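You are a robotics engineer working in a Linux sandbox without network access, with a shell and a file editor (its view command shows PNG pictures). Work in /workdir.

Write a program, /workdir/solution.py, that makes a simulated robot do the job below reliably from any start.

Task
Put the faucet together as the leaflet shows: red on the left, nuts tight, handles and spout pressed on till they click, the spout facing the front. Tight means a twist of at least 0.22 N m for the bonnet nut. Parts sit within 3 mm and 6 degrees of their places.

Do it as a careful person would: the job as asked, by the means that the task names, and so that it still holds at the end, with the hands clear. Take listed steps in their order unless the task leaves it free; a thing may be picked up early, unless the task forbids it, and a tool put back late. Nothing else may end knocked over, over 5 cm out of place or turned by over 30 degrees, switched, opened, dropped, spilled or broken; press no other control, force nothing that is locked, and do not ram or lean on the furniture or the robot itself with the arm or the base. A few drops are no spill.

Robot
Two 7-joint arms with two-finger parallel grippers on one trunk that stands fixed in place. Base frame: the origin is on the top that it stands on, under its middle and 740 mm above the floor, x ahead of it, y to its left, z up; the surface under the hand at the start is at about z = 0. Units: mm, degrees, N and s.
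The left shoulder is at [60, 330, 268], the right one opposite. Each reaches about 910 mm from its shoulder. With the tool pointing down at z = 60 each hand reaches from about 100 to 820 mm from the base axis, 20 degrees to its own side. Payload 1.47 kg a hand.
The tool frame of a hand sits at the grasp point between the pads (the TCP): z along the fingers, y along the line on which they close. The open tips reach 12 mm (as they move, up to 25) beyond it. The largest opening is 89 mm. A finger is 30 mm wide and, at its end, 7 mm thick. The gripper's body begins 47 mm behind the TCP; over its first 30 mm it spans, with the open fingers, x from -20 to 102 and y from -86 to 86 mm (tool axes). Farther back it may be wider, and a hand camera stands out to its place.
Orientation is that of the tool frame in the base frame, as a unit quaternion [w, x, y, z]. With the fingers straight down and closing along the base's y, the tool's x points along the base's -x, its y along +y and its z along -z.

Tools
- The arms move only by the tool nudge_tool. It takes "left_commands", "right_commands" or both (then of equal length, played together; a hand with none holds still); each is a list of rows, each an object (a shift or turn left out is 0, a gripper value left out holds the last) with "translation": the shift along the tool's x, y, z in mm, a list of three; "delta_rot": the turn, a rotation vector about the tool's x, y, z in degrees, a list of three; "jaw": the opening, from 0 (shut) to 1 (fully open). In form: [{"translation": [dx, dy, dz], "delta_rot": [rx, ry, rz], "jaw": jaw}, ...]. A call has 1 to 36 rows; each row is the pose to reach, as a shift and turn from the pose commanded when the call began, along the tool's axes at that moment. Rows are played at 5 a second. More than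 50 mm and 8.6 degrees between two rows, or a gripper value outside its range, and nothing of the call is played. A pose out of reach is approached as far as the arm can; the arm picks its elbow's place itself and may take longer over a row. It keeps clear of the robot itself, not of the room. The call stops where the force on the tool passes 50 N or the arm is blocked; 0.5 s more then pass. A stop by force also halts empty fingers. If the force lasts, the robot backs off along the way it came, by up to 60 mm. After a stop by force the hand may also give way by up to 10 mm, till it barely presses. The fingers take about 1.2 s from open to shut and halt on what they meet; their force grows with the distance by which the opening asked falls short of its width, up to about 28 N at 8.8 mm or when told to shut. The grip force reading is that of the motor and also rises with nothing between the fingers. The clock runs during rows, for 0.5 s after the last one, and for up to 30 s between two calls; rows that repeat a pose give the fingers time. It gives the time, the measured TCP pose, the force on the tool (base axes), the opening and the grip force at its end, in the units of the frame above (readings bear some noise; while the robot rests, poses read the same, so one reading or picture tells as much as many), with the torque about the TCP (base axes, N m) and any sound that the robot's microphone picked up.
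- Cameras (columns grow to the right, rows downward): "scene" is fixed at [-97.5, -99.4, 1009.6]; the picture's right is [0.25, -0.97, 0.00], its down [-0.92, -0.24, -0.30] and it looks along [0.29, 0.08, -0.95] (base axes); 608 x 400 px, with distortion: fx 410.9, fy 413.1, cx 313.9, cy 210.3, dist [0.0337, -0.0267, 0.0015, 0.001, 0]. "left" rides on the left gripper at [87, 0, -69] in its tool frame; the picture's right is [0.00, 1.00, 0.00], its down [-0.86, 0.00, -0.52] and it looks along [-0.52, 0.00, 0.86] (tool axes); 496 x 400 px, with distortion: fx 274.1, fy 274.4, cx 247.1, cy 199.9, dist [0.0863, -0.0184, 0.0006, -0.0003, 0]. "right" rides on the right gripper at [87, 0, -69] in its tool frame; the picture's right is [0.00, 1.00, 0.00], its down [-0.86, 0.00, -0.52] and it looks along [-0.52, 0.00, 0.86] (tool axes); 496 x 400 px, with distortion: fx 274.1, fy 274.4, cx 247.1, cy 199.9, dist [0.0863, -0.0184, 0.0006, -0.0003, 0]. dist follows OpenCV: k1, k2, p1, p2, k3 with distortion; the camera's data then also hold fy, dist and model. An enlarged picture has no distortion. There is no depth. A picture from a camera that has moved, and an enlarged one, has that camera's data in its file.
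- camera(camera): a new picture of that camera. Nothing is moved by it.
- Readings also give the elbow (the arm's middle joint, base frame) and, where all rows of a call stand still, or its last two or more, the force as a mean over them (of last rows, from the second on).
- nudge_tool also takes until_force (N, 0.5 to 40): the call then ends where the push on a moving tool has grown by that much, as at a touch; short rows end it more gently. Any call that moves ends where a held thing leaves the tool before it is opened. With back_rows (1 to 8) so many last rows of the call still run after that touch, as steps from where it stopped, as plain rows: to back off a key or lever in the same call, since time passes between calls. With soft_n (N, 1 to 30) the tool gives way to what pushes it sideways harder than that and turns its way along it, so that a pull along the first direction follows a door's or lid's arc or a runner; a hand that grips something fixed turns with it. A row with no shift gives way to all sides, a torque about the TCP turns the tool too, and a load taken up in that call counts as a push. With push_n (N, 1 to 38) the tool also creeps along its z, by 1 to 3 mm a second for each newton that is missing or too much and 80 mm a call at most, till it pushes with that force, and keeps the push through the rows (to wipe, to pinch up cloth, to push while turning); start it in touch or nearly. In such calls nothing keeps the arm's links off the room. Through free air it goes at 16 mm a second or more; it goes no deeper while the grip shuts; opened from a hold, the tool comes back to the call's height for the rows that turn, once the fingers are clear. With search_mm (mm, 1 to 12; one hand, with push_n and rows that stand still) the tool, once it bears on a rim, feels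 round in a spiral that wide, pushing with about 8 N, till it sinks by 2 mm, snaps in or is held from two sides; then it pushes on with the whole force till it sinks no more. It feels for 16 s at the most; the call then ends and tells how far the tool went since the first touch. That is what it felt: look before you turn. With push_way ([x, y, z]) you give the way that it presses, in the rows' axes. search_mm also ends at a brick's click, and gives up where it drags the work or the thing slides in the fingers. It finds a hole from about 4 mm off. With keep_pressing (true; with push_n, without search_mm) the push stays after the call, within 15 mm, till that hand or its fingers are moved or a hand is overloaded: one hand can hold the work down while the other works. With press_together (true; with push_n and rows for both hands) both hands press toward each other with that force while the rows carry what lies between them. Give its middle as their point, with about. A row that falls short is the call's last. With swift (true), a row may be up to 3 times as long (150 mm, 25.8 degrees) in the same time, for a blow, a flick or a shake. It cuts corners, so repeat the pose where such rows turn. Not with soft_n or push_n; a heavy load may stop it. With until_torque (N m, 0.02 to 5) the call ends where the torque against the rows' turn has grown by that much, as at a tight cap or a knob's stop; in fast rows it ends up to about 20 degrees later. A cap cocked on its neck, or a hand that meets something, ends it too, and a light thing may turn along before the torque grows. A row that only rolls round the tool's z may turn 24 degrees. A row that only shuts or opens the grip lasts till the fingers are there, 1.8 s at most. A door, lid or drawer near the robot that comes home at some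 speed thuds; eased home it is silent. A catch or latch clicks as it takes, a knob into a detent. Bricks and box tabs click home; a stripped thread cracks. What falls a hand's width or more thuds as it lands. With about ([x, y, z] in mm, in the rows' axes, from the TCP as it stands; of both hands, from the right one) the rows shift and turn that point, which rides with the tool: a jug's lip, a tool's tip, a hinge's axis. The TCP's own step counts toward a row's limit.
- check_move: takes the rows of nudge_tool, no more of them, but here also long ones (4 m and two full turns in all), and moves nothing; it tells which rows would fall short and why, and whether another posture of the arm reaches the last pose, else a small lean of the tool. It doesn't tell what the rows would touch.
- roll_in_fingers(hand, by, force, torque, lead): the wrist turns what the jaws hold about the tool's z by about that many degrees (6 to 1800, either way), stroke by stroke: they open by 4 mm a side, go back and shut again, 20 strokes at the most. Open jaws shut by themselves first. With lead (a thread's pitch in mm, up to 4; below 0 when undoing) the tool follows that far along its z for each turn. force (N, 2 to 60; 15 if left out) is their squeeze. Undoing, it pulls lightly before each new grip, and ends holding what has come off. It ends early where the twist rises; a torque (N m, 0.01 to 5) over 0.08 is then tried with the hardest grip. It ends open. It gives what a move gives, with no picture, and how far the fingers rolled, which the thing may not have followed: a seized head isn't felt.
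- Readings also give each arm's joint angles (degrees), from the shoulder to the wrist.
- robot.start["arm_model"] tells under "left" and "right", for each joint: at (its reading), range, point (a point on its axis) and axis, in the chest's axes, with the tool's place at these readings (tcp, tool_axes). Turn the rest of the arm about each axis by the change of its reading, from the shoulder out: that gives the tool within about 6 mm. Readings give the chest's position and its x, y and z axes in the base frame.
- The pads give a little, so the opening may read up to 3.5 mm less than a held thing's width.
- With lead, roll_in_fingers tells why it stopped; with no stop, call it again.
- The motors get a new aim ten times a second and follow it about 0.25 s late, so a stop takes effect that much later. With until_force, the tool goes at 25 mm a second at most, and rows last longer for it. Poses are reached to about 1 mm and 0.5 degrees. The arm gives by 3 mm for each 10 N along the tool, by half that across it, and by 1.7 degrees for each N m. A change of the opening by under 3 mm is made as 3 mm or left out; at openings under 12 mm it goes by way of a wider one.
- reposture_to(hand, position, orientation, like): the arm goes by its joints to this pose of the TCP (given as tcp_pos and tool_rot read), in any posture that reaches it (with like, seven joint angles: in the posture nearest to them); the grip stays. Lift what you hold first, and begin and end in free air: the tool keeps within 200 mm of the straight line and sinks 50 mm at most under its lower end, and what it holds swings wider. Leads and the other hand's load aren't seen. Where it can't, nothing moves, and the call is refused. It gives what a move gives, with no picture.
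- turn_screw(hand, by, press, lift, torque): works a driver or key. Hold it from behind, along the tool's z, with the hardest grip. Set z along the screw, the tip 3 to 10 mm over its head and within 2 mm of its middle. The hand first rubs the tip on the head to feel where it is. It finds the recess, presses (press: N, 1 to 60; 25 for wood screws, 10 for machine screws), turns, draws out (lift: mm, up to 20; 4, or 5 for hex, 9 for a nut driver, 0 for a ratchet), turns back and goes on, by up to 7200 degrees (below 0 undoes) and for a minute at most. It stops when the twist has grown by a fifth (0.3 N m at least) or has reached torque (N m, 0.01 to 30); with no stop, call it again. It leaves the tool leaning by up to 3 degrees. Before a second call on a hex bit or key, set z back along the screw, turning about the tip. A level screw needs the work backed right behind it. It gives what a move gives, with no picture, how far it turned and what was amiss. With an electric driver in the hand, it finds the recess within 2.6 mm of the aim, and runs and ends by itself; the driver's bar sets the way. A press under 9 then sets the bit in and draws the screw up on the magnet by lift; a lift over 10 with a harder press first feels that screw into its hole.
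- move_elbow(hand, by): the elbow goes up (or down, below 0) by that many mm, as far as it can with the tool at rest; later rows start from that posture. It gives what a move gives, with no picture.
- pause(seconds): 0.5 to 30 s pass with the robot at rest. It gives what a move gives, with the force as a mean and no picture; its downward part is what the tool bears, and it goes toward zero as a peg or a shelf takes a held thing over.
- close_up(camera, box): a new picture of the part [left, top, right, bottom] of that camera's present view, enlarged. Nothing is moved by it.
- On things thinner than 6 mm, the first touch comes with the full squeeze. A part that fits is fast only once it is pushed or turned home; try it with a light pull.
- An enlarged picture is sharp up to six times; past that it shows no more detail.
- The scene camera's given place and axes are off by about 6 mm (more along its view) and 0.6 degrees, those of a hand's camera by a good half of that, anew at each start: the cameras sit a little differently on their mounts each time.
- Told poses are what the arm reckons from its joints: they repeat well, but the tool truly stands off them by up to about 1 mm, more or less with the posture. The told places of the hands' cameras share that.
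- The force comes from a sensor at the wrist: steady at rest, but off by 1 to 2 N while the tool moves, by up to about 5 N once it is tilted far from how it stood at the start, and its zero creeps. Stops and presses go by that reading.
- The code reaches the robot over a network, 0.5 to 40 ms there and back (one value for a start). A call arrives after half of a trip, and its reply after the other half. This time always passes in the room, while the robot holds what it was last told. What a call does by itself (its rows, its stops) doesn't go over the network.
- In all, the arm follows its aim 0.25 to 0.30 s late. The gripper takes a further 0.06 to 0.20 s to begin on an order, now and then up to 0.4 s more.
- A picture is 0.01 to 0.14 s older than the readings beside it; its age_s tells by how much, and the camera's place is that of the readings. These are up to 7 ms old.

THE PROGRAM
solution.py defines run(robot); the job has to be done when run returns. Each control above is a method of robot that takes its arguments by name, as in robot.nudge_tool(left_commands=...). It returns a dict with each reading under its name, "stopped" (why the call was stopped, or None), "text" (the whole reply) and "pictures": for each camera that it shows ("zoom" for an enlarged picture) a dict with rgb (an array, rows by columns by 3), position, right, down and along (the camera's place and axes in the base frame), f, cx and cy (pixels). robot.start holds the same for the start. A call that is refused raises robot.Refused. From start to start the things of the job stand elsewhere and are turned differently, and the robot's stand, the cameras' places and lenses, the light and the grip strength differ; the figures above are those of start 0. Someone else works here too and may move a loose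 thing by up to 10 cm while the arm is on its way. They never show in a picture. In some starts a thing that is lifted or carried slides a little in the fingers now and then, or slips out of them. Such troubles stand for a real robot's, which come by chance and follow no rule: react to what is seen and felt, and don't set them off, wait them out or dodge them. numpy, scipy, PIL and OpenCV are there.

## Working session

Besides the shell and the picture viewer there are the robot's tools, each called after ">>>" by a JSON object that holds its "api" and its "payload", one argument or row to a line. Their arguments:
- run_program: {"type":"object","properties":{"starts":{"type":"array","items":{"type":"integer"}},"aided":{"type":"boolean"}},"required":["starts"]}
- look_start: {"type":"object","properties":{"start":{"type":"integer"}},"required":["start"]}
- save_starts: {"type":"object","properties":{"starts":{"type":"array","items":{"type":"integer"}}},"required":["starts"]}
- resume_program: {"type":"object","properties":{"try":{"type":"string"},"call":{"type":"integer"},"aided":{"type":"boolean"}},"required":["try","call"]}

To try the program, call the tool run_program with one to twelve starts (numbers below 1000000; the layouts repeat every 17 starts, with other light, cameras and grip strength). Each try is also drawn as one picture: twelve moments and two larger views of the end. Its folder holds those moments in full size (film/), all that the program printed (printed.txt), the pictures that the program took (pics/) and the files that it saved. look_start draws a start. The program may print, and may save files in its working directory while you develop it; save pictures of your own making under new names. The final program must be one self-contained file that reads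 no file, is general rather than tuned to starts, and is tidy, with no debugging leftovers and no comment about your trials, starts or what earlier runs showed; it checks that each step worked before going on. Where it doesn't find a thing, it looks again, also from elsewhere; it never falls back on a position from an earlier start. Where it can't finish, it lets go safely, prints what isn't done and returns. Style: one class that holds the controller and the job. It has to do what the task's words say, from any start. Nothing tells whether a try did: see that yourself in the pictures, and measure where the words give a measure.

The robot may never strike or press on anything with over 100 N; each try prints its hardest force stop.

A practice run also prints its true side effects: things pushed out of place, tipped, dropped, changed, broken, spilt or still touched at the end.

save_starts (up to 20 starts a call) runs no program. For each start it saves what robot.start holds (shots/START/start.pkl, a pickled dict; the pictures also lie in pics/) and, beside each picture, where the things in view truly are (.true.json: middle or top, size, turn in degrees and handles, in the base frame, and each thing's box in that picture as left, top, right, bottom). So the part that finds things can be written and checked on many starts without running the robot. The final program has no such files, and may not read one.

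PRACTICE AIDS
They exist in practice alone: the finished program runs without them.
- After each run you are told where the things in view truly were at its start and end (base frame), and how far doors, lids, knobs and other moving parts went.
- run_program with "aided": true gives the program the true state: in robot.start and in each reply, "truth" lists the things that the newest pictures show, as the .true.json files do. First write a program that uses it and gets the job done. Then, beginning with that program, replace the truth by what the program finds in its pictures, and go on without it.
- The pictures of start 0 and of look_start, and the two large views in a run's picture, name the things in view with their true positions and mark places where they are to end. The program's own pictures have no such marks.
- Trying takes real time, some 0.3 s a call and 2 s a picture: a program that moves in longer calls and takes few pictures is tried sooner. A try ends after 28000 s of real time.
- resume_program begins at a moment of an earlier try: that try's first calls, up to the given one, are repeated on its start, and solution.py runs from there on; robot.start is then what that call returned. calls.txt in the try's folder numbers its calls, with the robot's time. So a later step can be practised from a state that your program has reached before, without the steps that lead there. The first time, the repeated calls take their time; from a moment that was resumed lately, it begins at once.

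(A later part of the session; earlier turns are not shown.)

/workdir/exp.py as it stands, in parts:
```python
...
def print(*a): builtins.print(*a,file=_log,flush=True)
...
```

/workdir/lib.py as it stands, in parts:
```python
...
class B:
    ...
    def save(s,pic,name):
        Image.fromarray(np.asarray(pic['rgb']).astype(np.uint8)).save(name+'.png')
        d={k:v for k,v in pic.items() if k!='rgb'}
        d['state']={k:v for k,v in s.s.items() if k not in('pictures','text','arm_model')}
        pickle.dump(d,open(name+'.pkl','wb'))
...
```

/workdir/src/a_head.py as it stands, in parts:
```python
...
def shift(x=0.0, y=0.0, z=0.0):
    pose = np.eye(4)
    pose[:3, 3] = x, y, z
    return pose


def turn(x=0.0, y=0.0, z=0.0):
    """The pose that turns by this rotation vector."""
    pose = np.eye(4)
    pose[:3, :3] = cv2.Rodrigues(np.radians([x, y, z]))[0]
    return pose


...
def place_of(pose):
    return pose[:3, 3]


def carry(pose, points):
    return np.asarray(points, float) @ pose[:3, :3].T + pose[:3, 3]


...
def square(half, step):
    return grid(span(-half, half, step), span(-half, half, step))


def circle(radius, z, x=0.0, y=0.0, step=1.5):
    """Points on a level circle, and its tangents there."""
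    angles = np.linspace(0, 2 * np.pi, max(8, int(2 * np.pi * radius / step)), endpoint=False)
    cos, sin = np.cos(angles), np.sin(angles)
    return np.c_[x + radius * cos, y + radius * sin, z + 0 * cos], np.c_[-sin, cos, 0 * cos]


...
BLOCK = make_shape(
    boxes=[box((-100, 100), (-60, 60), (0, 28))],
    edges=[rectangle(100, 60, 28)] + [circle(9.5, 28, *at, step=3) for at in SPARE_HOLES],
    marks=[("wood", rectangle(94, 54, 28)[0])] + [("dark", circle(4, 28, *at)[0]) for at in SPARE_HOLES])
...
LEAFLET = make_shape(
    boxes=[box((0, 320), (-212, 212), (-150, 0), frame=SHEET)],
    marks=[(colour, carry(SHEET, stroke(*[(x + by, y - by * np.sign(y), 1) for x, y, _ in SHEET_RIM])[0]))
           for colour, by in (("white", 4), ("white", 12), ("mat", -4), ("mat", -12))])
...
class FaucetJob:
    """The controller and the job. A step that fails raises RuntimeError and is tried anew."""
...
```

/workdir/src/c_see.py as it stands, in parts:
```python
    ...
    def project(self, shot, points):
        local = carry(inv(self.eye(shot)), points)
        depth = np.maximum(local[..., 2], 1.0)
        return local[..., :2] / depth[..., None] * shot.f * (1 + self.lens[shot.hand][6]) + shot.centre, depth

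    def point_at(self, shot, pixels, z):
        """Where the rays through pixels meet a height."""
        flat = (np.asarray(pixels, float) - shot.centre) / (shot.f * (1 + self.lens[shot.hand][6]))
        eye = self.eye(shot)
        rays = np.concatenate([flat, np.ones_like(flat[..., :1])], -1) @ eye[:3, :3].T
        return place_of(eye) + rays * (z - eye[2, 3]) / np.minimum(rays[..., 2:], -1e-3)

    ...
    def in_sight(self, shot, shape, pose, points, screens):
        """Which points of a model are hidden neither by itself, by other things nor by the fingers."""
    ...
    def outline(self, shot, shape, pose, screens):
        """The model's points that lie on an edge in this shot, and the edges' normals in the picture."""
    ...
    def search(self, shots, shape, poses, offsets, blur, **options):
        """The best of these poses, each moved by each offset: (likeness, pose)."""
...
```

```bash
cd /workdir && cat src/b_move.py src/c_see.py dbg.py build.py e_collect.py mont.py
```

```text
    # ------------------------------------------------------------ the arms

    def tool(self, hand=None):
        hand = hand or self.hand
        w, x, y, z = self.state[hand + "_tool_rot"]
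        pose = shift(*self.state[hand + "_tcp_pos"])
        pose[:3, :3] = Rotation.from_quat([x, y, z, w]).as_matrix()
        return pose

    def opening(self):
        return self.state[self.hand + "_opening"]

    def force(self):
        return np.array(self.state[self.hand + "_force"])

    def chain(self, hand, angles):
        """The tool's pose and the joints' points and axes at these joint angles."""
        model, chest = self.robot.start["arm_model"][hand], self.robot.start["chest position"]
        pose, points, axes = shift(*chest), [], []
        for point, axis, angle in zip(model["point"], np.array(model["axis"]), angles - model["at"]):
            points.append(carry(pose, point))
            axes.append(pose[:3, :3] @ axis)
            joint = turn(*axis * angle)
            joint[:3, 3] = point - carry(joint, point)
            pose = pose @ joint
        tool = shift(*model["tcp"])
        tool[:3, :3] = np.transpose(model["tool_axes"])
        return pose @ tool, np.array(points), np.array(axes)

    def shoulder(self, hand):
        return np.add(self.robot.start["arm_model"][hand]["point"][0], self.robot.start["chest position"])

    def polar(self, hand, pose):
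        """A tool pose as bearing and distance from the shoulder, height, lean (two values) and yaw."""
        out, along = place_of(pose) - self.shoulder(hand), pose[:3, 2]
        lean = unit(np.cross(-UP, along)) * angle_between(-UP, along)
        yaw = bearing((turn(*-lean) @ pose @ DOWN)[:3, 0])
        return np.array([bearing(out), norm(out[:2]), pose[2, 3], lean[0], lean[1], yaw])

    def from_polar(self, hand, values):
        angle, out, z, lean_x, lean_y, yaw = values
        x, y, _ = self.shoulder(hand) + carry(turn(z=angle), (out, 0, 0))
        return shift(x, y, z) @ turn(lean_x, lean_y) @ turn(z=yaw) @ DOWN

    def posture(self, hand, pose):
        """Joint angles for a pose with the elbow up, the joints' points, and what is left to go."""
        angle, *_, yaw = self.polar(hand, pose)
        angles = np.array([-SIDE[hand] * angle, 0, 0, 110, 0, 70, wrap(SIDE[hand] * (yaw - angle) + 180)])
        for _ in range(25):
            tool, points, axes = self.chain(hand, angles)
            miss = np.r_[place_of(pose) - place_of(tool), 5 * turn_of(pose @ inv(tool))]
            if norm(miss) < 0.5:
                break
            rates = np.c_[np.radians(np.cross(axes, place_of(tool) - points)), 5 * axes]
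            rates[2] = 0
            change = rates @ np.linalg.solve(rates.T @ rates + 0.05 * np.eye(6), miss)
            angles = angles + change * min(1, 25 / abs(change).max())
        angles[6] = wrap(angles[6])
        return angles, points, norm(miss)

    def reaches(self, hand, pose, twist=160):
        """Whether the arm takes this pose with room in its joints and its wrist clear of things."""
        angles, points, miss = self.posture(hand, pose)
        if miss > 1 or not (38 < angles[3] < 176 and abs(angles[4]) < 110 and 12 < angles[5] < 165
                            and abs(angles[1]) < 105 and abs(angles[6]) < twist):
            return False
        return self.clearance(points[5:], self.things(but=[self.stands]), 90) >= 90

    def hand_skin(self, opening):
        """Points on the fingers at this opening."""
        key = round(opening)
        if key not in self.hand_skins:
            self.hand_skins[key] = np.vstack([box_skin(*each, 6) for each in finger_boxes(key)])
        return self.hand_skins[key]

    @staticmethod
    def clearance(points, things, most=30.0):
        """The least distance from points to things, as far as it is under a limit."""
        for thing in things:
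            middle = carry(thing.pose, thing.shape.middle)
            near = points[norm(points - middle, axis=1) < thing.shape.radius + max(most, 0)]
            if len(near):
                most = min(most, distance(thing.shape, thing.pose, near).min())
        return most

    def room(self, pose, opening, things):
        """The room round the hand at this pose. Its body needs more than the fingers do."""
        fingers, body = carry(pose, self.hand_skin(opening)), carry(pose, HAND_BODY)
        if fingers[:, 2].min() < 1.2 or body[:, 2].min() < 8:
            return -1.0
        return min(self.clearance(fingers, things), self.clearance(body, things, 35) - 5)

    def play(self, poses, opening=None, **options):
        """Takes the working hand through these poses. Tells the last reply."""
        hand = self.hand
        while poses:
            back = inv(self.aim[hand])
            count = next((k for k, pose in enumerate(poses[:36]) if norm(turn_of(back @ pose)) > 170), 36)
            batch, poses = poses[:count], poses[count:]
            rows = self.rows(batch)
            if opening is not None:
                rows[0]["jaw"] = min(opening / FULL_OPENING, 1.0)
            reply = self.robot.nudge_tool(**{hand + "_commands": rows}, **options)
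            self.state.update(reply)
            reply["short"] = bool(reply["stopped"]) or "out of reach" in reply["text"]
            if reply["short"]:
                self.aim[hand] = self.tool()
                break
            self.aim[hand] = batch[-1]
        return reply

    def rows(self, poses):
        steps = [inv(self.aim[self.hand]) @ pose for pose in poses]
        return [{"translation": place_of(step).tolist(), "delta_rot": turn_of(step).tolist()} for step in steps]

    @staticmethod
    def straight(start, goal, step):
        way, spin = place_of(goal) - place_of(start), turn_of(inv(start) @ goal)
        count = int(max(1, np.ceil(norm(way) / step), np.ceil(norm(spin) / 8)))
        return [shift(*way * t) @ start @ turn(*spin * t) for t in np.linspace(0, 1, count + 1)[1:]]

    def line(self, goal, step=20.0, **options):
        return self.play(self.straight(self.aim[self.hand], goal, step), **options)

    def glide(self, poses, **options):
        """A move through free air. Where the tool comes to rest tells what the arm is aiming at."""
        reply = self.play(poses + poses[-1:], **options)
        if reply["short"]:
            raise RuntimeError("a move ended early: " + (reply["stopped"] or "out of reach"))
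        off = inv(self.aim[self.hand]) @ self.tool()
        share = 1.0 if norm(place_of(off)) > 1.8 or norm(turn_of(off)) > 0.9 else 0.35
        self.aim[self.hand] = self.aim[self.hand] @ shift(*share * place_of(off)) @ turn(*share * turn_of(off))

    def go(self, goal, step=20.0, **options):
        self.glide(self.straight(self.aim[self.hand], goal, step), **options)

    def jaws(self, opening):
        rows = [{"jaw": min(opening / FULL_OPENING, 1.0)}]
        self.state.update(self.robot.nudge_tool(**{self.hand + "_commands": rows}))

    def route(self, start, goal, opening, load=None, twist=None):
        """Poses up, round the shoulder and down, clear of all things; None if there are none.

        The wrist turns the way that keeps it inside its range. A load is points in the tool's frame.
        """
        hand, things = self.hand, self.things()
        a, b = self.polar(hand, start), self.polar(hand, goal)
        twist_a, twist_b = (self.posture(hand, pose)[0][6] for pose in (start, goal))
        twist = self.state[hand + "_joint angles"][6] if twist is None else twist
        spin = SIDE[hand] * (twist_b - twist - wrap(twist_a - twist)) + b[0] - a[0]
        b[5] = a[5] + spin + wrap(b[5] - a[5] - spin)
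        points = np.vstack([self.hand_skin(opening)[::3], HAND_BODY] + ([] if load is None else [load]))
        ends = min(self.clearance(carry(pose, points), [self.stands]) for pose in (start, goal))
        others = [thing for thing in things if thing is not self.stands]

        def clear(pose):
            moved = carry(pose, points)
            return (moved[:, 2].min() > 70 and self.clearance(moved, others, 18) >= 18
                    and self.clearance(moved, [self.stands]) >= min(ends - 8, 8))

        change = abs(b - a)
        length = np.hypot(np.radians(change[0]) * max(a[1], b[1]), norm(change[1:3]))
        count = int(max(length / 40, (norm(change[3:5]) + change[5]) / 8)) + 1
        for height in np.arange(min(a[2], b[2]), 460, 20):
            top_a, top_b = (np.r_[end[:2], max(end[2], height), end[3:]] for end in (a, b))
            over = [self.from_polar(hand, top_a + t * (top_b - top_a)) for t in np.linspace(0, 1, count + 1)]
            if all(clear(pose) for pose in over):
                return (self.straight(start, over[0], 30) + over[1:] + self.straight(over[-1], goal, 30))
        return None

    def allowed(self, poses):
        """Whether the robot itself finds these poses in reach and clear of its own links."""
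        some = poses[::-1][::len(poses) // 36 + 1][::-1]
        return "every row is in reach" in self.robot.check_move(**{self.hand + "_commands": self.rows(some)})["text"]

    def travel(self, goal, opening=None):
        load = carry(self.held.pose, self.held.part.shape.skin) if self.held else None
        poses = self.route(self.aim[self.hand], goal, max(self.opening(), opening or 0), load)
        if poses is None:
            raise RuntimeError("there is no clear way for the hand")
        self.glide(poses, opening=opening)

    def park(self):
        side = SIDE[self.hand]
        self.travel(self.from_polar(self.hand, (75 * side, 350, 340, 0, 0, 180 + 45 * side)), FULL_OPENING)

    def use(self, hand):
        """Makes this the working hand; the other one gets out of its way."""
        if self.hand not in (hand, None):
            self.park()
        self.hand = hand
        self.body.pose = self.body_seen_by.get(hand, self.body.pose)

    # ------------------------------------------------------------ pictures

    @staticmethod
    def told_pose(picture):
        pose = shift(*picture["position"])
        axes = np.transpose([picture["right"], picture["down"], picture["along"]])
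        pose[:3, :3] = Rotation.from_matrix(axes).as_matrix()
        return pose

    def shoot(self, points=None, margin=0.0):
        """An undistorted picture from the working hand: of these points, or of all that it sees."""
        hand, first = self.hand, self.robot.start["pictures"][self.hand]
        size = np.array(first["rgb"].shape[1::-1], float)
        middle, half = size / 2, size / 2
        if points is not None:
            whole = Record(hand=hand, pose=self.tool() @ self.mount[hand], f=first["f"],
                           centre=np.array([first["cx"], first["cy"]]))
            pixels, depth = self.project(whole, np.reshape(points, (-1, 3)))
            reach = np.ptp(pixels, axis=0) / 2 + margin * first["f"] / depth.mean()
            half = size * np.clip((reach / size).max(), 1 / 12, 1 / 2)
            middle = np.clip((pixels.min(0) + pixels.max(0)) / 2, half, size - half)
        corners = [int(round(value)) for value in np.r_[middle - half, middle + half]]
        picture = self.robot.close_up(camera=hand, box=corners)["pictures"]["zoom"]
        return Record(hand=hand, pose=self.told_pose(picture), f=picture["f"],
                      centre=np.array([picture["cx"], picture["cy"]]), rgb=np.asarray(picture["rgb"], np.uint8),
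                      tool=self.tool(), opening=self.opening(), layers={})

    def eye(self, shot):
        """Where the camera truly was, by its calibration."""
        lens = self.lens[shot.hand]
        return shot.pose @ shift(*lens[:3]) @ turn(*lens[3:6])

    def project(self, shot, points):
        local = carry(inv(self.eye(shot)), points)
        depth = np.maximum(local[..., 2], 1.0)
        return local[..., :2] / depth[..., None] * shot.f * (1 + self.lens[shot.hand][6]) + shot.centre, depth

    def point_at(self, shot, pixels, z):
        """Where the rays through pixels meet a height."""
        flat = (np.asarray(pixels, float) - shot.centre) / (shot.f * (1 + self.lens[shot.hand][6]))
        eye = self.eye(shot)
        rays = np.concatenate([flat, np.ones_like(flat[..., :1])], -1) @ eye[:3, :3].T
        return place_of(eye) + rays * (z - eye[2, 3]) / np.minimum(rays[..., 2:], -1e-3)

    def layer(self, shot, name):
        """A picture made from a shot: a colour's mask, or by a number the grain at that blur."""
        if name not in shot.layers:
            if isinstance(name, str):
                shot.layers.update(self.colours(shot.rgb))
            else:
                shot.layers[name] = self.grain(shot.rgb, name)
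        return shot.layers[name]

    @staticmethod
    def colours(rgb):
        smooth = cv2.GaussianBlur(rgb.astype(np.float32), (0, 0), 0.7)
        hue, strength, light = cv2.split(cv2.cvtColor(smooth / 255, cv2.COLOR_RGB2HSV))
        green = (hue > 85) & (hue < 185) & (strength > 0.14)
        level = np.median(light[green]) if green.mean() > 0.05 else 0.4
        dark = light < 0.45 * level
        yellow = (hue > 22) & (hue < 68)
        masks = {"red": ((hue < 14) | (hue > 335)) & (strength > 0.5) & (light > 0.1),
                 "blue": (hue > 200) & (hue < 250) & (strength > 0.42) & (light > 0.1),
                 "brass": yellow & (strength > 0.52) & (light > 0.1),
                 "wood": yellow & (strength > 0.17) & (strength < 0.6) & (light > level),
                 "white": (strength < 0.22) & (light > 0.9 * level) & ~green,
                 "mat": green & ~dark, "bare": ~green | dark, "dark": light < 0.7 * level}
        return {"smooth": smooth, **{name: mask.astype(np.float32) for name, mask in masks.items()}}

    @staticmethod
    def grain(rgb, blur):
        """Which way the edges run at each pixel, as the cosine and sine of twice their normal's angle."""
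        smooth = cv2.GaussianBlur(np.sqrt(rgb.astype(np.float32) + 8), (0, 0), blur)
        dx, dy = (cv2.Sobel(smooth, -1, *way, scale=blur / 8) for way in ((1, 0), (0, 1)))
        xx, yy, xy = ((a * b).sum(2) for a, b in ((dx, dx), (dy, dy), (dx, dy)))
        return np.dstack([xx - yy, 2 * xy]) / (xx + yy + 0.05)[..., None]

    @staticmethod
    def sample(picture, pixels):
        """A picture's values at rows of pixels; 0 outside it."""
        return cv2.remap(picture, np.clip(pixels, -9, 9999).astype(np.float32), None, cv2.INTER_LINEAR)

    # ------------------------------------------------------------ models in pictures

    def in_sight(self, shot, shape, pose, points, screens):
        """Which points of a model are hidden neither by itself, by other things nor by the fingers."""
        if not hasattr(shot, "fingers"):
            shot.fingers = Record(shape=make_shape(boxes=finger_boxes(shot.opening)[:6] + [PALM]), pose=shot.tool)
        points = carry(pose, points)
        rays = place_of(self.eye(shot)) - points
        steps = np.minimum(np.geomspace(3, 220, 32) - 2.3, norm(rays, axis=1)[:, None])
        trail = points[:, None] + unit(rays)[:, None] * steps[..., None]
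        hidden = np.zeros(trail.shape[:2], bool)
        for thing, skin in [(Record(shape=shape, pose=pose), -0.25), (shot.fingers, 0.5)] + [(s, -0.25) for s in screens]:
            near = norm(trail - carry(thing.pose, thing.shape.middle), axis=2) < thing.shape.radius
            hidden[near] |= distance(thing.shape, thing.pose, trail[near]) < skin
        return ~hidden.any(1)

    def outline(self, shot, shape, pose, screens):
        """The model's points that lie on an edge in this shot, and the edges' normals in the picture."""
        middle, axis, radius = shape.spine[:, :3], shape.spine[:, 3:6], shape.spine[:, 6:]
        across = np.cross(axis, carry(inv(pose), place_of(self.eye(shot))) - middle)
        lean = np.minimum(radius / np.maximum(norm(across, axis=1, keepdims=True), 1e-6), 1)
        side, front = unit(across) * np.sqrt(1 - lean ** 2), np.cross(unit(across), axis) * lean
        points = np.vstack([shape.edge_points, middle + radius * (front + side), middle + radius * (front - side)])
        ways = np.vstack([shape.edge_ways, axis, axis])
        pixels, depth = self.project(shot, carry(pose, points))
        runs = self.project(shot, carry(pose, points + 0.1 * ways))[0] - pixels
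        keep = self.in_sight(shot, shape, pose, points, screens) & (norm(runs, axis=1) * depth > 0.025 * shot.f)
        return points[keep], unit(runs[keep])[:, ::-1] * (1, -1)

    def likeness(self, shot, shape, pose, offsets, blur, screens=(), open_hole=False):
        """How well the model, moved by each offset, agrees with a shot in edges and colours: 0 to 1."""
        def values(name, points):
            pixels = self.project(shot, carry(pose, points) + offsets[:, None])[0]
            return self.sample(self.layer(shot, name), pixels)

        scores, shares = [], []
        points, normals = self.outline(shot, shape, pose, screens)
        if len(points):
            scale = shot.f / self.project(shot, carry(pose, shape.middle))[1]
            doubled = np.c_[normals[:, 0] ** 2 - normals[:, 1] ** 2, 2 * normals[:, 0] * normals[:, 1]]
            found = values(max(1, int(round(blur * scale))), points)
            scores.append((found * doubled).sum((1, 2)) / max(len(points), 20))
        marks = dict(shape.marks)
        if open_hole and hasattr(shape, "hole"):
            marks["dark"] = circle(*shape.hole, step=3)[0]
        for colour, points in marks.items():
            points = points[self.in_sight(shot, shape, pose, points, screens)]
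            if len(points) > 3:
                shares.append(values(colour, points).mean(1))
        if shares:
            scores.append((np.mean(shares, 0) + np.min(shares, 0)) / 2)
        if not scores:
            return np.zeros(len(offsets))
        return np.prod(np.maximum(scores, 0), 0) ** (1 / len(scores))

    def search(self, shots, shape, poses, offsets, blur, **options):
        """The best of these poses, each moved by each offset: (likeness, pose)."""
        best = (-1.0, None)
        for pose in poses:
            scores = np.mean([self.likeness(shot, shape, pose, offsets, blur, **options) for shot in shots], 0)
            if scores.max() > best[0]:
                best = (scores.max(), shift(*offsets[scores.argmax()]) @ pose)
        return best

    def match(self, shot, shape, pose, reach, screens):
        """Pairs the outline with the picture's edges within a reach: (points, pixels, normals)."""
        points, normals = self.outline(shot, shape, pose, screens)
        pixels, depth = self.project(shot, carry(pose, points))
        if not len(points):
            return points, pixels, normals
        reach = max(2.0, np.ceil(reach * shot.f / depth.mean()))
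        steps = span(-reach - 1, reach + 1, 0.5)
        across = self.sample(self.layer(shot, "smooth"), pixels[:, None] + steps[:, None] * normals[:, None])
        rise, steps = norm(across[:, 2:] - across[:, :-2], axis=2), steps[2:-2]
        before, here, after = rise[:, :-2], rise[:, 1:-1], rise[:, 2:]
        peaks = np.where((here >= before) & (here > after) & (here > 4), np.sqrt(here), 0)
        at = np.arange(len(points)), (peaks * np.exp(-0.7 * (steps / reach) ** 2)).argmax(1)
        offset = steps[at[1]] + 0.25 * (before - after)[at] / np.minimum((before - 2 * here + after)[at], -1e-3)
        inside = ((pixels > reach + 2) & (pixels < np.array(shot.rgb.shape[1::-1]) - reach - 3)).all(1)
        keep = inside & (peaks[at] > 0)
        return points[keep], (pixels + offset[:, None] * normals)[keep], normals[keep]

    def misfit(self, shots, pairs, pose, slack):
        """Distances in pixels between outline and edges, scaled so that stray ones count little."""
        off = np.concatenate([((self.project(shot, carry(pose, points))[0] - pixels) * normals).sum(1)
                              for shot, (points, pixels, normals) in zip(shots, pairs)])
        return 0.7 * slack * np.sign(off) * np.sqrt(np.log1p((off / slack) ** 2))

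    def fit(self, shots, shape, pose, doubt, frame=None, screens=(), reaches=(2.0, 1.0, 0.5)):
        """Fits the model's outline to the edges. Doubt: how far it may shift and turn in a frame."""
        frame = shift(*place_of(pose)) if frame is None else frame
        local = inv(frame) @ pose

        def moved(x):
            return frame @ shift(*(x * doubt)[:3]) @ turn(*(x * doubt)[3:]) @ local

        x = np.zeros(6)
        for reach in reaches:
            pairs = [self.match(shot, shape, moved(x), reach, screens) for shot in shots]
            x = least_squares(lambda x: np.r_[self.misfit(shots, pairs, moved(x), 1.2 * reach), x], x, max_nfev=12).x
        return moved(x)

# ======== debug hooks
import pickle, time, traceback
from PIL import Image
np.set_printoptions(precision=2,suppress=True,linewidth=200)
_log=open('log.txt','w'); _n=[0]; _calls=[0]; _truth={}
def log(*a): print(*a,file=_log,flush=True)
def ps(T):
    if T is None: return 'None'
    return str(np.round(place_of(T),1).tolist()).replace(' ','')+str(np.round(Rotation.from_matrix(T[:3,:3]).as_euler('xyz',degrees=True),1).tolist()).replace(' ','')
class Spy:
    def __init__(s,r): s._r=r; s.start=r.start; s.Refused=r.Refused
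    def __getattr__(s,n):
        f=getattr(s._r,n)
        def g(**kw):
            _calls[0]+=1
            r=f(**kw)
            if r.get('truth') and r.get('pictures'): _truth['t']=r['truth']
            h=kw.get('hand') or ('left' if 'left_commands' in kw else 'right')
            if n=='check_move':
                if 'every' not in r['text']: log('   check',h,r['text'][:170])
            elif 't' in r and n not in('close_up','camera'):
                w,x,y,z=r[h+'_tool_rot']; T=shift(*r[h+'_tcp_pos']); T[:3,:3]=Rotation.from_quat([x,y,z,w]).as_matrix()
                extra=[l[:150] for l in r['text'].split('\n') if not l.startswith(('left_','right_','t:','chest','stopped')) and 'joints allow' not in l]
                o={k:v for k,v in kw.items() if not k.endswith('commands') and k!='hand'}
                log(f"   #{_calls[0]} {r['t']} {h[0]} {n[:5]}{len(kw.get(h+'_commands',[]))} {o or ''} {ps(T@DOWN)} F{r[h+'_force']} o{r[h+'_opening']} g{r[h+'_gripper_force']} j{[round(a) for a in r[h+'_joint angles'][2::2]]} {(r['stopped'] or '')[:90]} {extra or ''}".replace(', ',','))
            return r
        return g
_shoot=FaucetJob.shoot
def shoot(self,*a,**k):
    import sys
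    s=_shoot(self,*a,**k); _n[0]+=1
    fr=sys._getframe(1); tag=fr.f_code.co_name; p=fr.f_locals.get('part')
    if tag in('look_at',): tag=fr.f_back.f_code.co_name; p=fr.f_back.f_locals.get('part')
    name=f"s{_n[0]:03d}_{tag.strip('<>')}"+('_'+p.name.replace(' ','_') if p is not None else '')
    Image.fromarray(s.rgb).save(name+'.png',compress_level=3)
    d={k:v for k,v in vars(s).items() if k not in('rgb','layers')}
    d.update(truth=_truth.pop('t',None),lens={h:v.copy() for h,v in self.lens.items()},call=_calls[0],world={t.name:t.pose for t in [self.body,self.leaflet,self.block]+self.parts},held=self.held and (self.held.part.name,self.held.pose))
    pickle.dump(d,open(name+'.pkl','wb')); s.name=name; s.truth=d['truth']
    log('   shot',name)
    return s
FaucetJob.shoot=shoot
import sys,glob
src=''.join(open(f).read() for f in sorted(glob.glob('/workdir/src/*.py')))
open('/workdir/main.py','w').write(src)
if 'final' not in sys.argv:
    src+=open('/workdir/dbg.py').read()
    for a in sys.argv[1:]: src+=open(a).read()
open('/workdir/solution.py','w').write(src)
compile(src,'solution.py','exec')
def run(robot):
    j=FaucetJob(Spy(robot))
    for h in HANDS:
        j.use(h); j.go(shift(z=max(0,360-j.tool()[2,3]))@j.tool(),40)
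    def view(p,d,yaw,lean):
        R=turn(z=yaw)@turn(y=lean)@DOWN
        return shift(*p)@R@shift(*-(CAMERA_IN_TOOL+d*carry(turn(y=-18),UP)))
    done=set()
    for h,p,lean in (('right',(400,-250),18),('right',(380,-520),18),('right',(190,-180),0),('left',(400,250),18),('left',(400,0),18),('left',(190,180),0)):
        j.use(h); j.travel(view((*p,0),490,180,lean))
        s=j.shoot()
        for t in s.truth:
            key=(t['name'],tuple(t['centre']))
            if key in done or t['name'] in('leaflet','drilled block','faucet spout','lift rod'): continue
            if norm(np.array(t['centre'][:2])-p)<190:
                done.add(key); part=Record(name=t['name']); j.shoot(t['centre'],50); part=None
import sys
from PIL import Image, ImageDraw
# mont.py out cols [rot] [scale=..] files
out=sys.argv[1]; cols=int(sys.argv[2]); fs=sys.argv[3:]
rot=False; sc=1
while fs[0]=='rot' or fs[0].startswith('scale='):
    if fs[0]=='rot': rot=True
    else: sc=float(fs[0][6:])
    fs=fs[1:]
ims=[Image.open(f).convert('RGB') for f in fs]
if rot: ims=[i.rotate(180) for i in ims]
if sc!=1: ims=[i.resize((int(i.width*sc),int(i.height*sc)),Image.LANCZOS) for i in ims]
w=max(i.width for i in ims); h=max(i.height for i in ims)
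W=Image.new('RGB',(w*cols,h*((len(ims)+cols-1)//cols)))
for k,(i,f) in enumerate(zip(ims,fs)):
    W.paste(i,((k%cols)*w,(k//cols)*h)); ImageDraw.Draw(W).text(((k%cols)*w+3,(k//cols)*h+3),'/'.join(f.split('/')[-2:]),fill=(255,0,255))
W.save(out)
```

```bash
cd /workdir && ls runs/012_start0 && python3 mont.py v/m.png 3 rot runs/012_start0/s*_run.png && python3 mont.py v/m2.png 3 rot runs/012_start9/s*_run.png && python3 -c "
from PIL import Image
import glob
print(Image.open(sorted(glob.glob('runs/012_start0/s*png'))[0]).size)"
```

```text
calls.txt
film
film.png
log.txt
pics
printed.txt
s001_run.pkl
s001_run.png
s002_run_spout_collar.pkl
s002_run_spout_collar.png
s003_run_bonnet_nut.pkl
s003_run_bonnet_nut.png
s004_run_hot_handle.pkl
s004_run_hot_handle.png
s005_run_cold_handle.pkl
s005_run_cold_handle.png
s006_run.pkl
s006_run.png
s007_run.pkl
s007_run.png
s008_run_trim_bell.pkl
s008_run_trim_bell.png
s009_run_bonnet_nut.pkl
s009_run_bonnet_nut.png
s010_run.pkl
s010_run.png
s011_run.pkl
s011_run.png
s012_run_hot_cartridge.pkl
s012_run_hot_cartridge.png
s013_run_trim_bell.pkl
s013_run_trim_bell.png
s014_run.pkl
s014_run.png
s015_run_cold_cartridge.pkl
s015_run_cold_cartridge.png
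solution.py
(496, 394)
```

View /workdir/v/m.png

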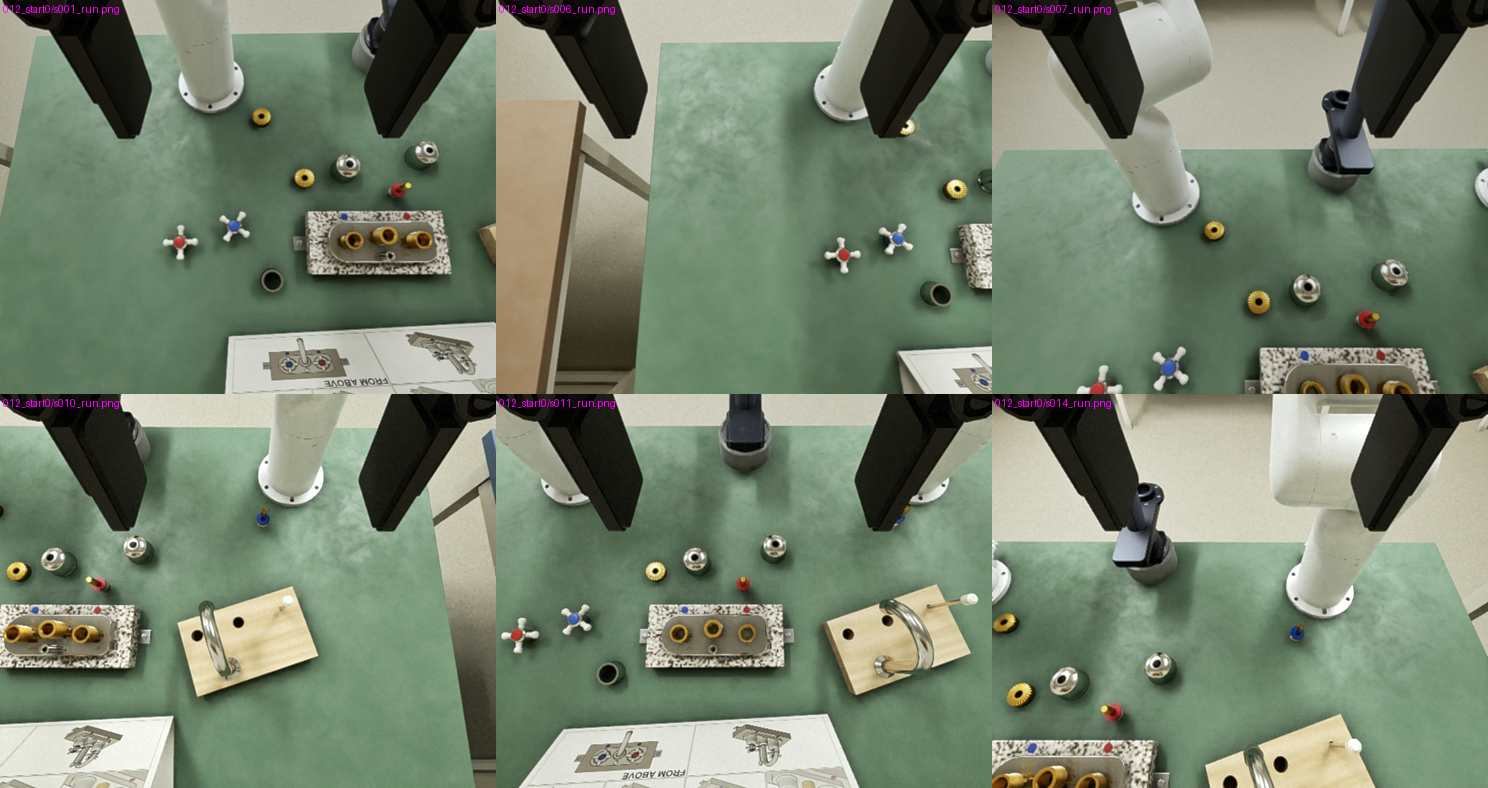

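View /workdir/v/m2.png

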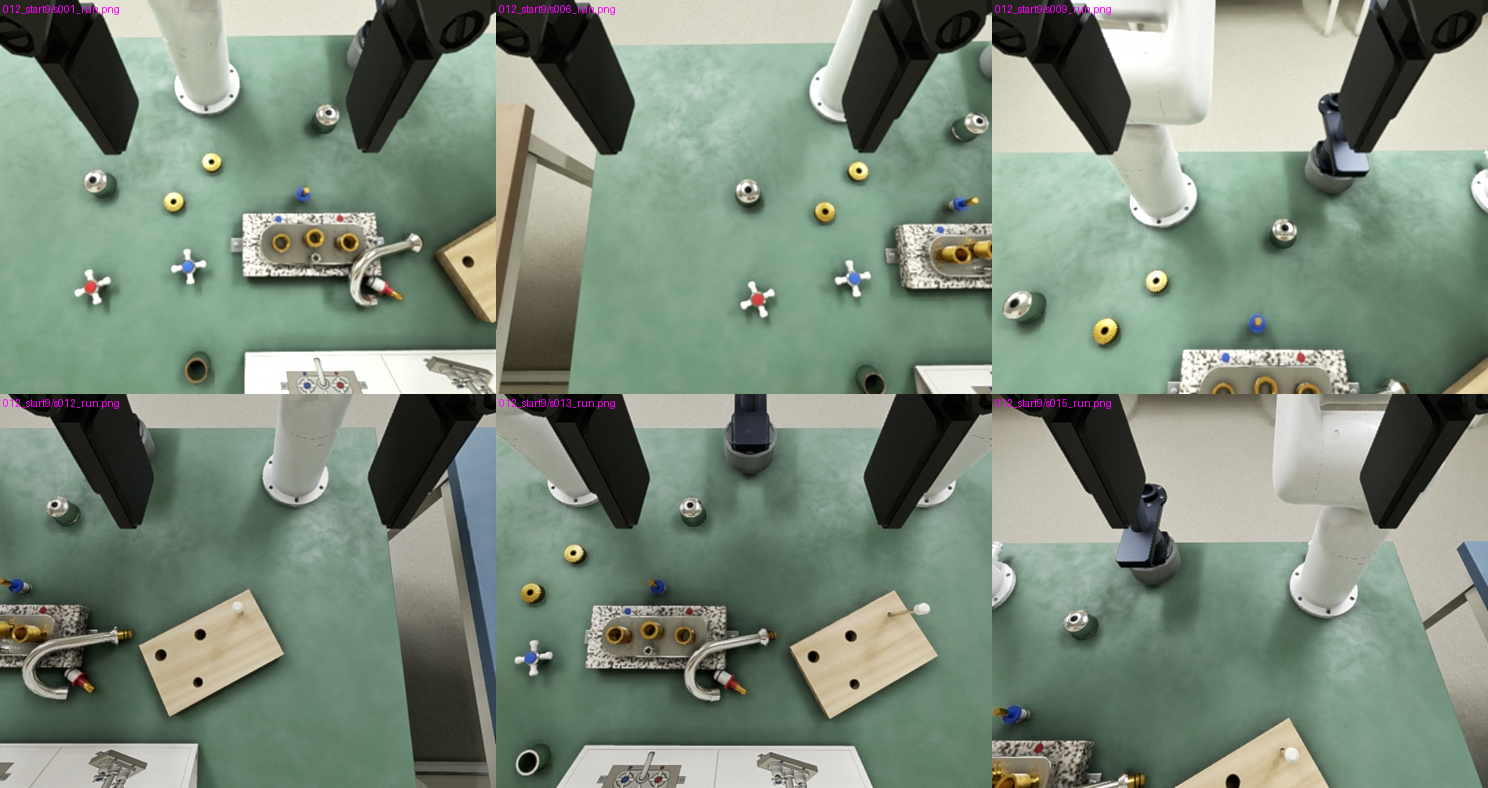

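```bash
cd /workdir && fs=""; for s in 1 2 3 4 5 6 7 8 11 13; do f=($(ls runs/012_start$s/s*_run.png)); fs="$fs ${f[0]} ${f[4]}"; done; python3 mont.py v/m.png 4 rot scale=0.85 $fs
```

```text
(no output)
```

View /workdir/v/m.png

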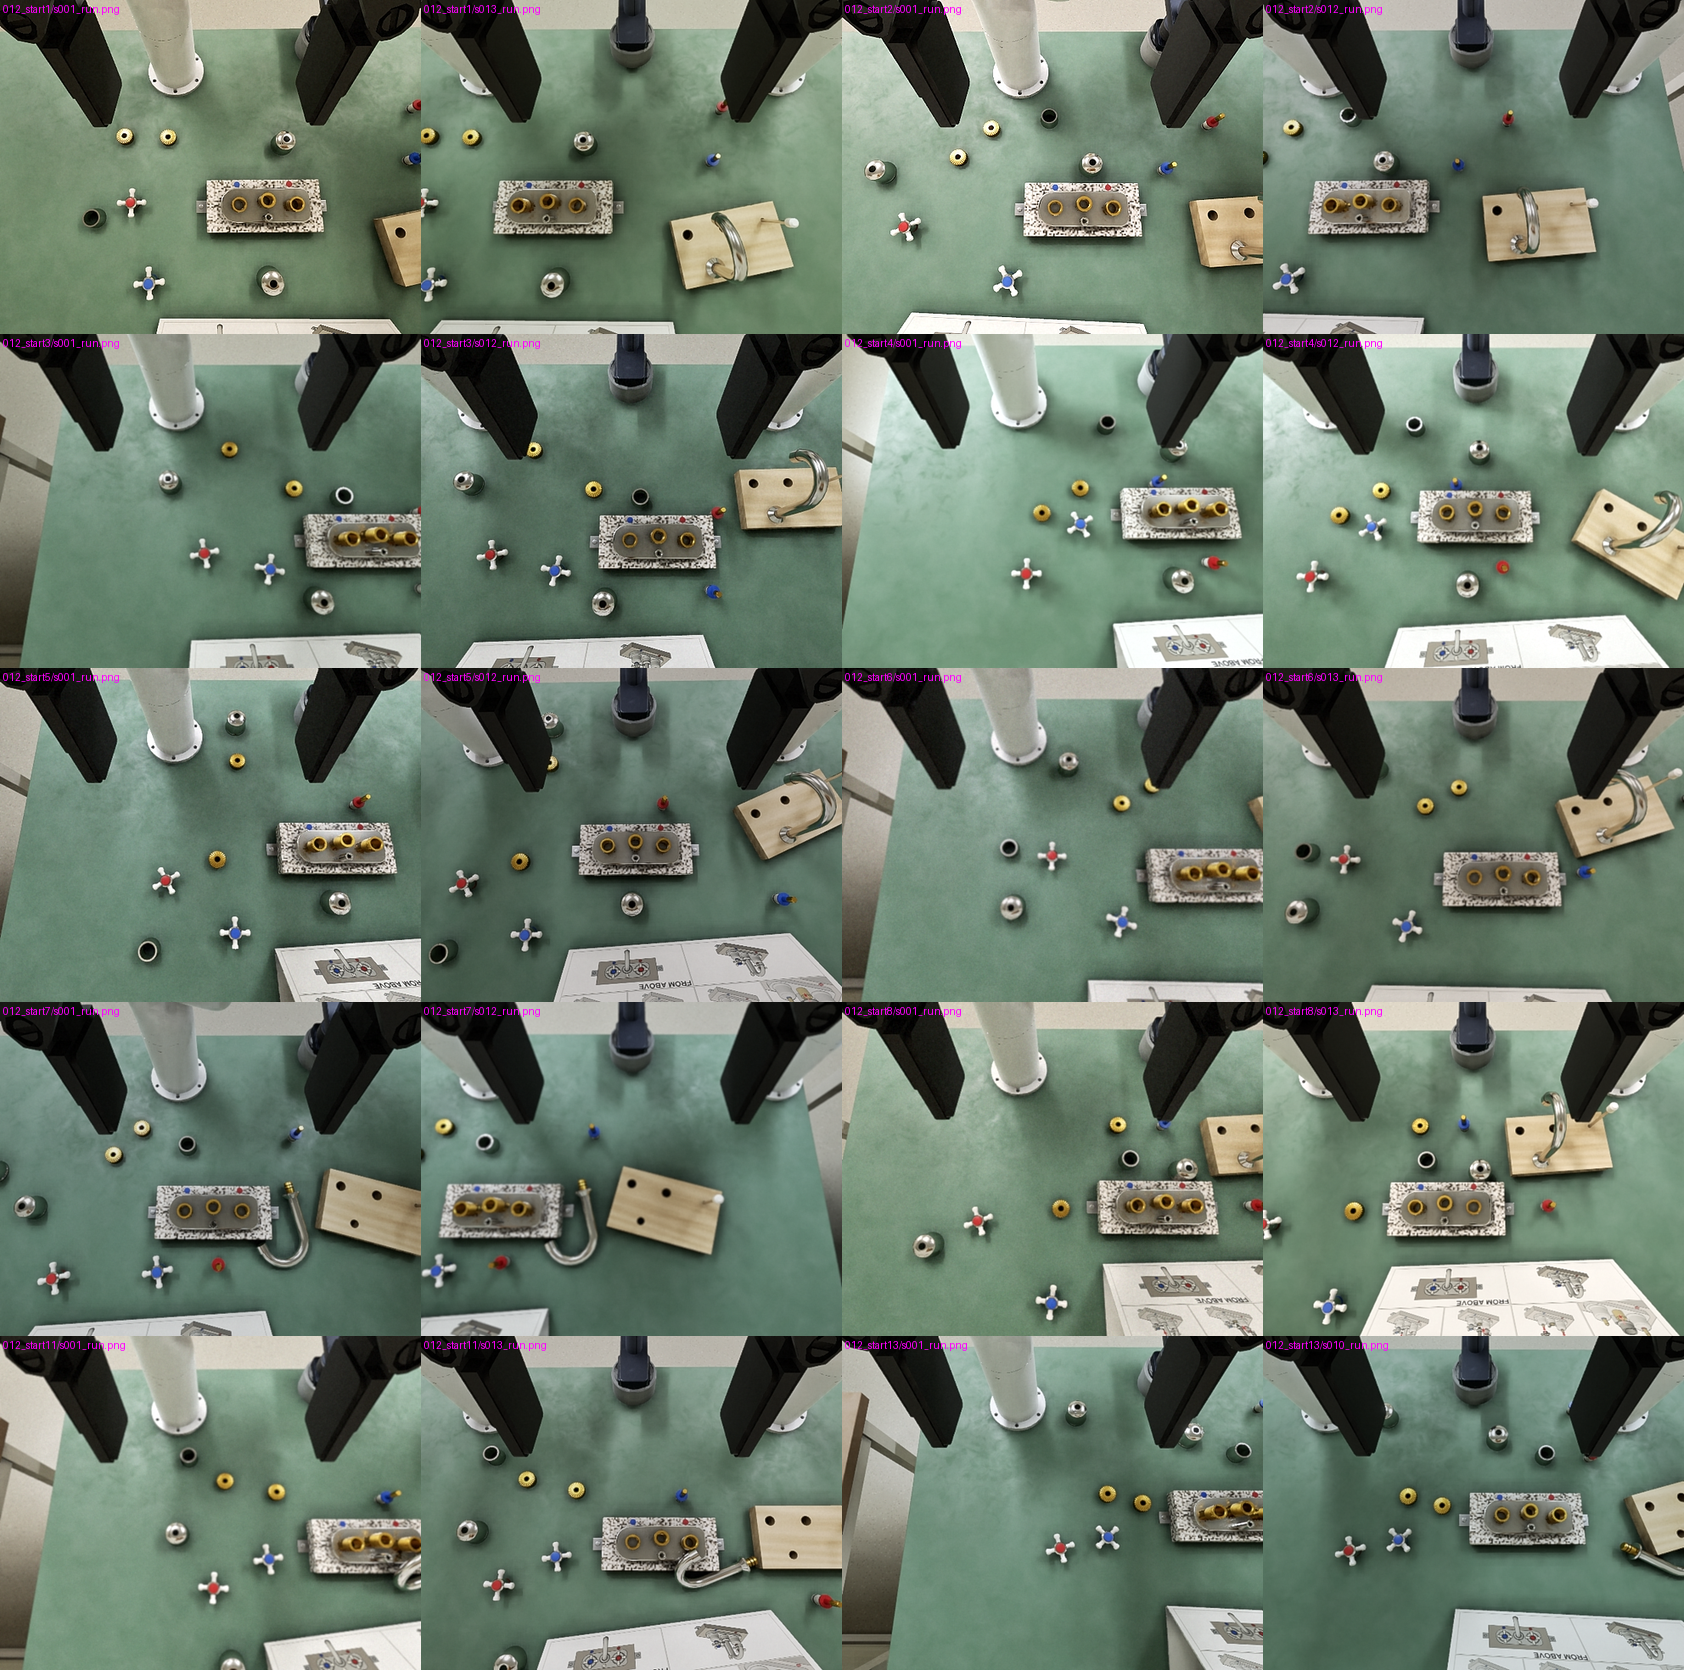

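```bash
cd /workdir && cat > oh.py <<'EOF'
# offline harness
import sys,glob,pickle,time,os
import numpy as np, cv2
from PIL import Image
exec(''.join(open(f).read() for f in sorted(glob.glob('/workdir/src/*.py'))))
np.set_printoptions(precision=2,suppress=True,linewidth=200)
def ps(T):
    if T is None: return 'None'
    return str(np.round(place_of(T),1).tolist()).replace(' ','')+str(np.round(Rotation.from_matrix(T[:3,:3]).as_euler('xyz',degrees=True),1).tolist()).replace(' ','')
def job(n=0):
    st=pickle.load(open(f'/workdir/shots/{n}/start.pkl','rb'))
    return FaucetJob(Record(start=st,Refused=ValueError))
def load(f,j=None):
    f=f.rsplit('.',1)[0] if f.endswith(('.png','.pkl')) else f
    if not os.path.exists(f+'.pkl'): f=glob.glob(f+'*.pkl')[0][:-4]
    s=Record(**pickle.load(open(f+'.pkl','rb'))); s.rgb=np.array(Image.open(f+'.png').convert('RGB')); s.layers={}; s.name=f
    if j:
        j.lens=s.lens; j.hand=s.hand
        for t in [j.body,j.leaflet,j.block]+j.parts: t.pose=s.world[t.name]
        j.held=s.held and Record(part=part_of(j,s.held[0]),pose=s.held[1])
    return s
def part_of(j,name): return next(p for p in j.parts if name in p.name)
def draw(j,s,items,k=2,screens=()):
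    im=cv2.resize(s.rgb,None,fx=k,fy=k,interpolation=cv2.INTER_CUBIC)
    for shape,pose in items:
        if pose is None: continue
        p,_=j.outline(s,shape,pose,screens)
        for q in j.project(s,carry(pose,p))[0]: cv2.circle(im,tuple(np.clip(np.round((q+.5)*k-.5),-9,9999).astype(int).tolist()),1,(255,0,255),-1)
        for c,p in shape.marks.items():
            p=p[j.in_sight(s,shape,pose,p,screens)]
            if shape in (LEAFLET,BLOCK) if False else (shape is LEAFLET or shape is BLOCK):
              for q in j.project(s,carry(pose,p))[0]: cv2.circle(im,tuple(np.clip(np.round((q+.5)*k-.5),-9,9999).astype(int).tolist()),1,(0,255,255),-1)
    return im
def sheet(ims,cols,out='/workdir/v/m.png',rot=True):
    w=max(i.shape[1] for i in ims); h=max(i.shape[0] for i in ims)
    W=np.zeros((h*((len(ims)+cols-1)//cols),w*cols,3),np.uint8)
    for k,i in enumerate(ims):
        if rot: i=i[::-1,::-1]
        W[k//cols*h:k//cols*h+i.shape[0],k%cols*w:k%cols*w+i.shape[1]]=i
    Image.fromarray(W).save(out)
EOF
cat > t1.py <<'EOF'
from oh import *
j=job()
kinds=[(p.name,p.shape) for p in j.parts[:9] if p.name not in('cold bonnet nut','cold trim bell')]
print([k for k,_ in kinds])
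res={}
for n in (0,1,2,3,4,5,6,7,8,9,11,13):
  for f in sorted(glob.glob(f'runs/012_start{n}/s*_run_*.png')):
    s=load(f); name=f.split('run_')[-1][:-4]
    spot=j.point_at(s,np.array(s.rgb.shape[1::-1])/2,20)*(1,1,0)
    t=time.time()
    r=[j.search([s],sh,[shift(*spot)@turn(z=a) for a in range(0,sh.period or 1,9)],square(20,1.5),1.0,open_hole=True)[0] for _,sh in kinds]
    res.setdefault(name,[]).append(r)
print(time.time()-t)
for k,v in res.items():
    v=np.array(v); i=np.median(v,0).argmax()
    print(k,'own',v[:,i],'\n   max',v.max(0))
EOF
python3 t1.py
```

```text
['hot cartridge', 'cold cartridge', 'hot bonnet nut', 'hot trim bell', 'spout collar', 'hot handle', 'cold handle']
1.1110498905181885
spout_collar own [0.99 0.98 0.99 0.98 0.9  0.99 0.99 0.98 0.98 0.98 0.98 0.98] 
   max [0.32 0.32 0.41 0.63 0.99 0.16 0.16]
bonnet_nut own [0.89 0.91 0.91 0.73 0.88 0.91 0.9  0.87 0.86 0.92 0.87 0.84 0.9  0.9  0.92 0.92 0.72 0.68 0.93 0.9  0.9  0.88] 
   max [0.32 0.32 0.93 0.84 0.61 0.11 0.09]
hot_handle own [0.75 0.68 0.82 0.78 0.83 0.77 0.81 0.77 0.73 0.74 0.79 0.81] 
   max [0.29 0.24 0.38 0.52 0.43 0.83 0.4 ]
cold_handle own [0.76 0.72 0.72 0.79 0.77 0.81 0.75 0.75 0.76 0.8  0.85 0.79] 
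   max [0.24 0.29 0.36 0.49 0.42 0.42 0.85]
trim_bell own [0.94 0.92 0.97 0.94 0.94 0.94 0.91 0.96 0.88 0.96 0.89 0.95 0.97 0.89 0.96 0.98 0.94 0.96 0.88 0.13 0.96 0.9  0.89] 
   max [0.25 0.25 0.44 0.98 0.61 0.26 0.26]
hot_cartridge own [0.46 0.55 0.54 0.46 0.84 0.46 0.85 0.51 0.22 0.83 0.55] 
   max [0.85 0.43 0.28 0.37 0.46 0.34 0.17]
cold_cartridge own [0.51 0.53 0.76 0.81 0.64 0.82 0.82 0.36 0.52 0.47 0.54 0.45] 
   max [0.44 0.82 0.33 0.33 0.33 0.25 0.42]
```

```bash
cd /workdir && cat > t1.py <<'EOF'
from oh import *
j=job()
ims=[]
for n in (0,1,2,3,4,5,6,7,8,9,11,13):
  for f in sorted(glob.glob(f'runs/012_start{n}/s*_run_*.png')):
    s=load(f); name=f.split('run_')[-1][:-4].replace('_',' ')
    sh=part_of(j,name).shape
    spot=j.point_at(s,np.array(s.rgb.shape[1::-1])/2,20)*(1,1,0)
    sc,p=j.search([s],sh,[shift(*spot)@turn(z=a) for a in range(0,sh.period or 1,9)],square(20,1.5),1.0,open_hole=True)
    if (sc<0.52 or (sc<0.73 and 'cart' not in name)) and len(ims)<20:
        print(f,round(sc,2))
        ims.append(draw(j,s,[(sh,p)],1)[40:-40,90:-90])
sheet(ims,5)
EOF
python3 t1.py
```

```text
runs/012_start0/s012_run_hot_cartridge.png 0.46
runs/012_start0/s015_run_cold_cartridge.png 0.51
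runs/012_start1/s003_run_hot_handle.png 0.68
runs/012_start1/s004_run_cold_handle.png 0.72
runs/012_start2/s003_run_cold_handle.png 0.72
runs/012_start3/s010_run_hot_cartridge.png 0.46
runs/012_start5/s013_run_hot_cartridge.png 0.46
runs/012_start7/s010_run_cold_cartridge.png 0.36
runs/012_start8/s008_run_cold_cartridge.png 0.52
runs/012_start8/s012_run_hot_cartridge.png 0.51
runs/012_start9/s002_run_cold_cartridge.png 0.47
runs/012_start9/s004_run_bonnet_nut.png 0.72
runs/012_start9/s011_run_bonnet_nut.png 0.68
runs/012_start9/s014_run_hot_cartridge.png 0.22
runs/012_start11/s002_run_trim_bell.png 0.13
runs/012_start13/s013_run_cold_cartridge.png 0.45
```

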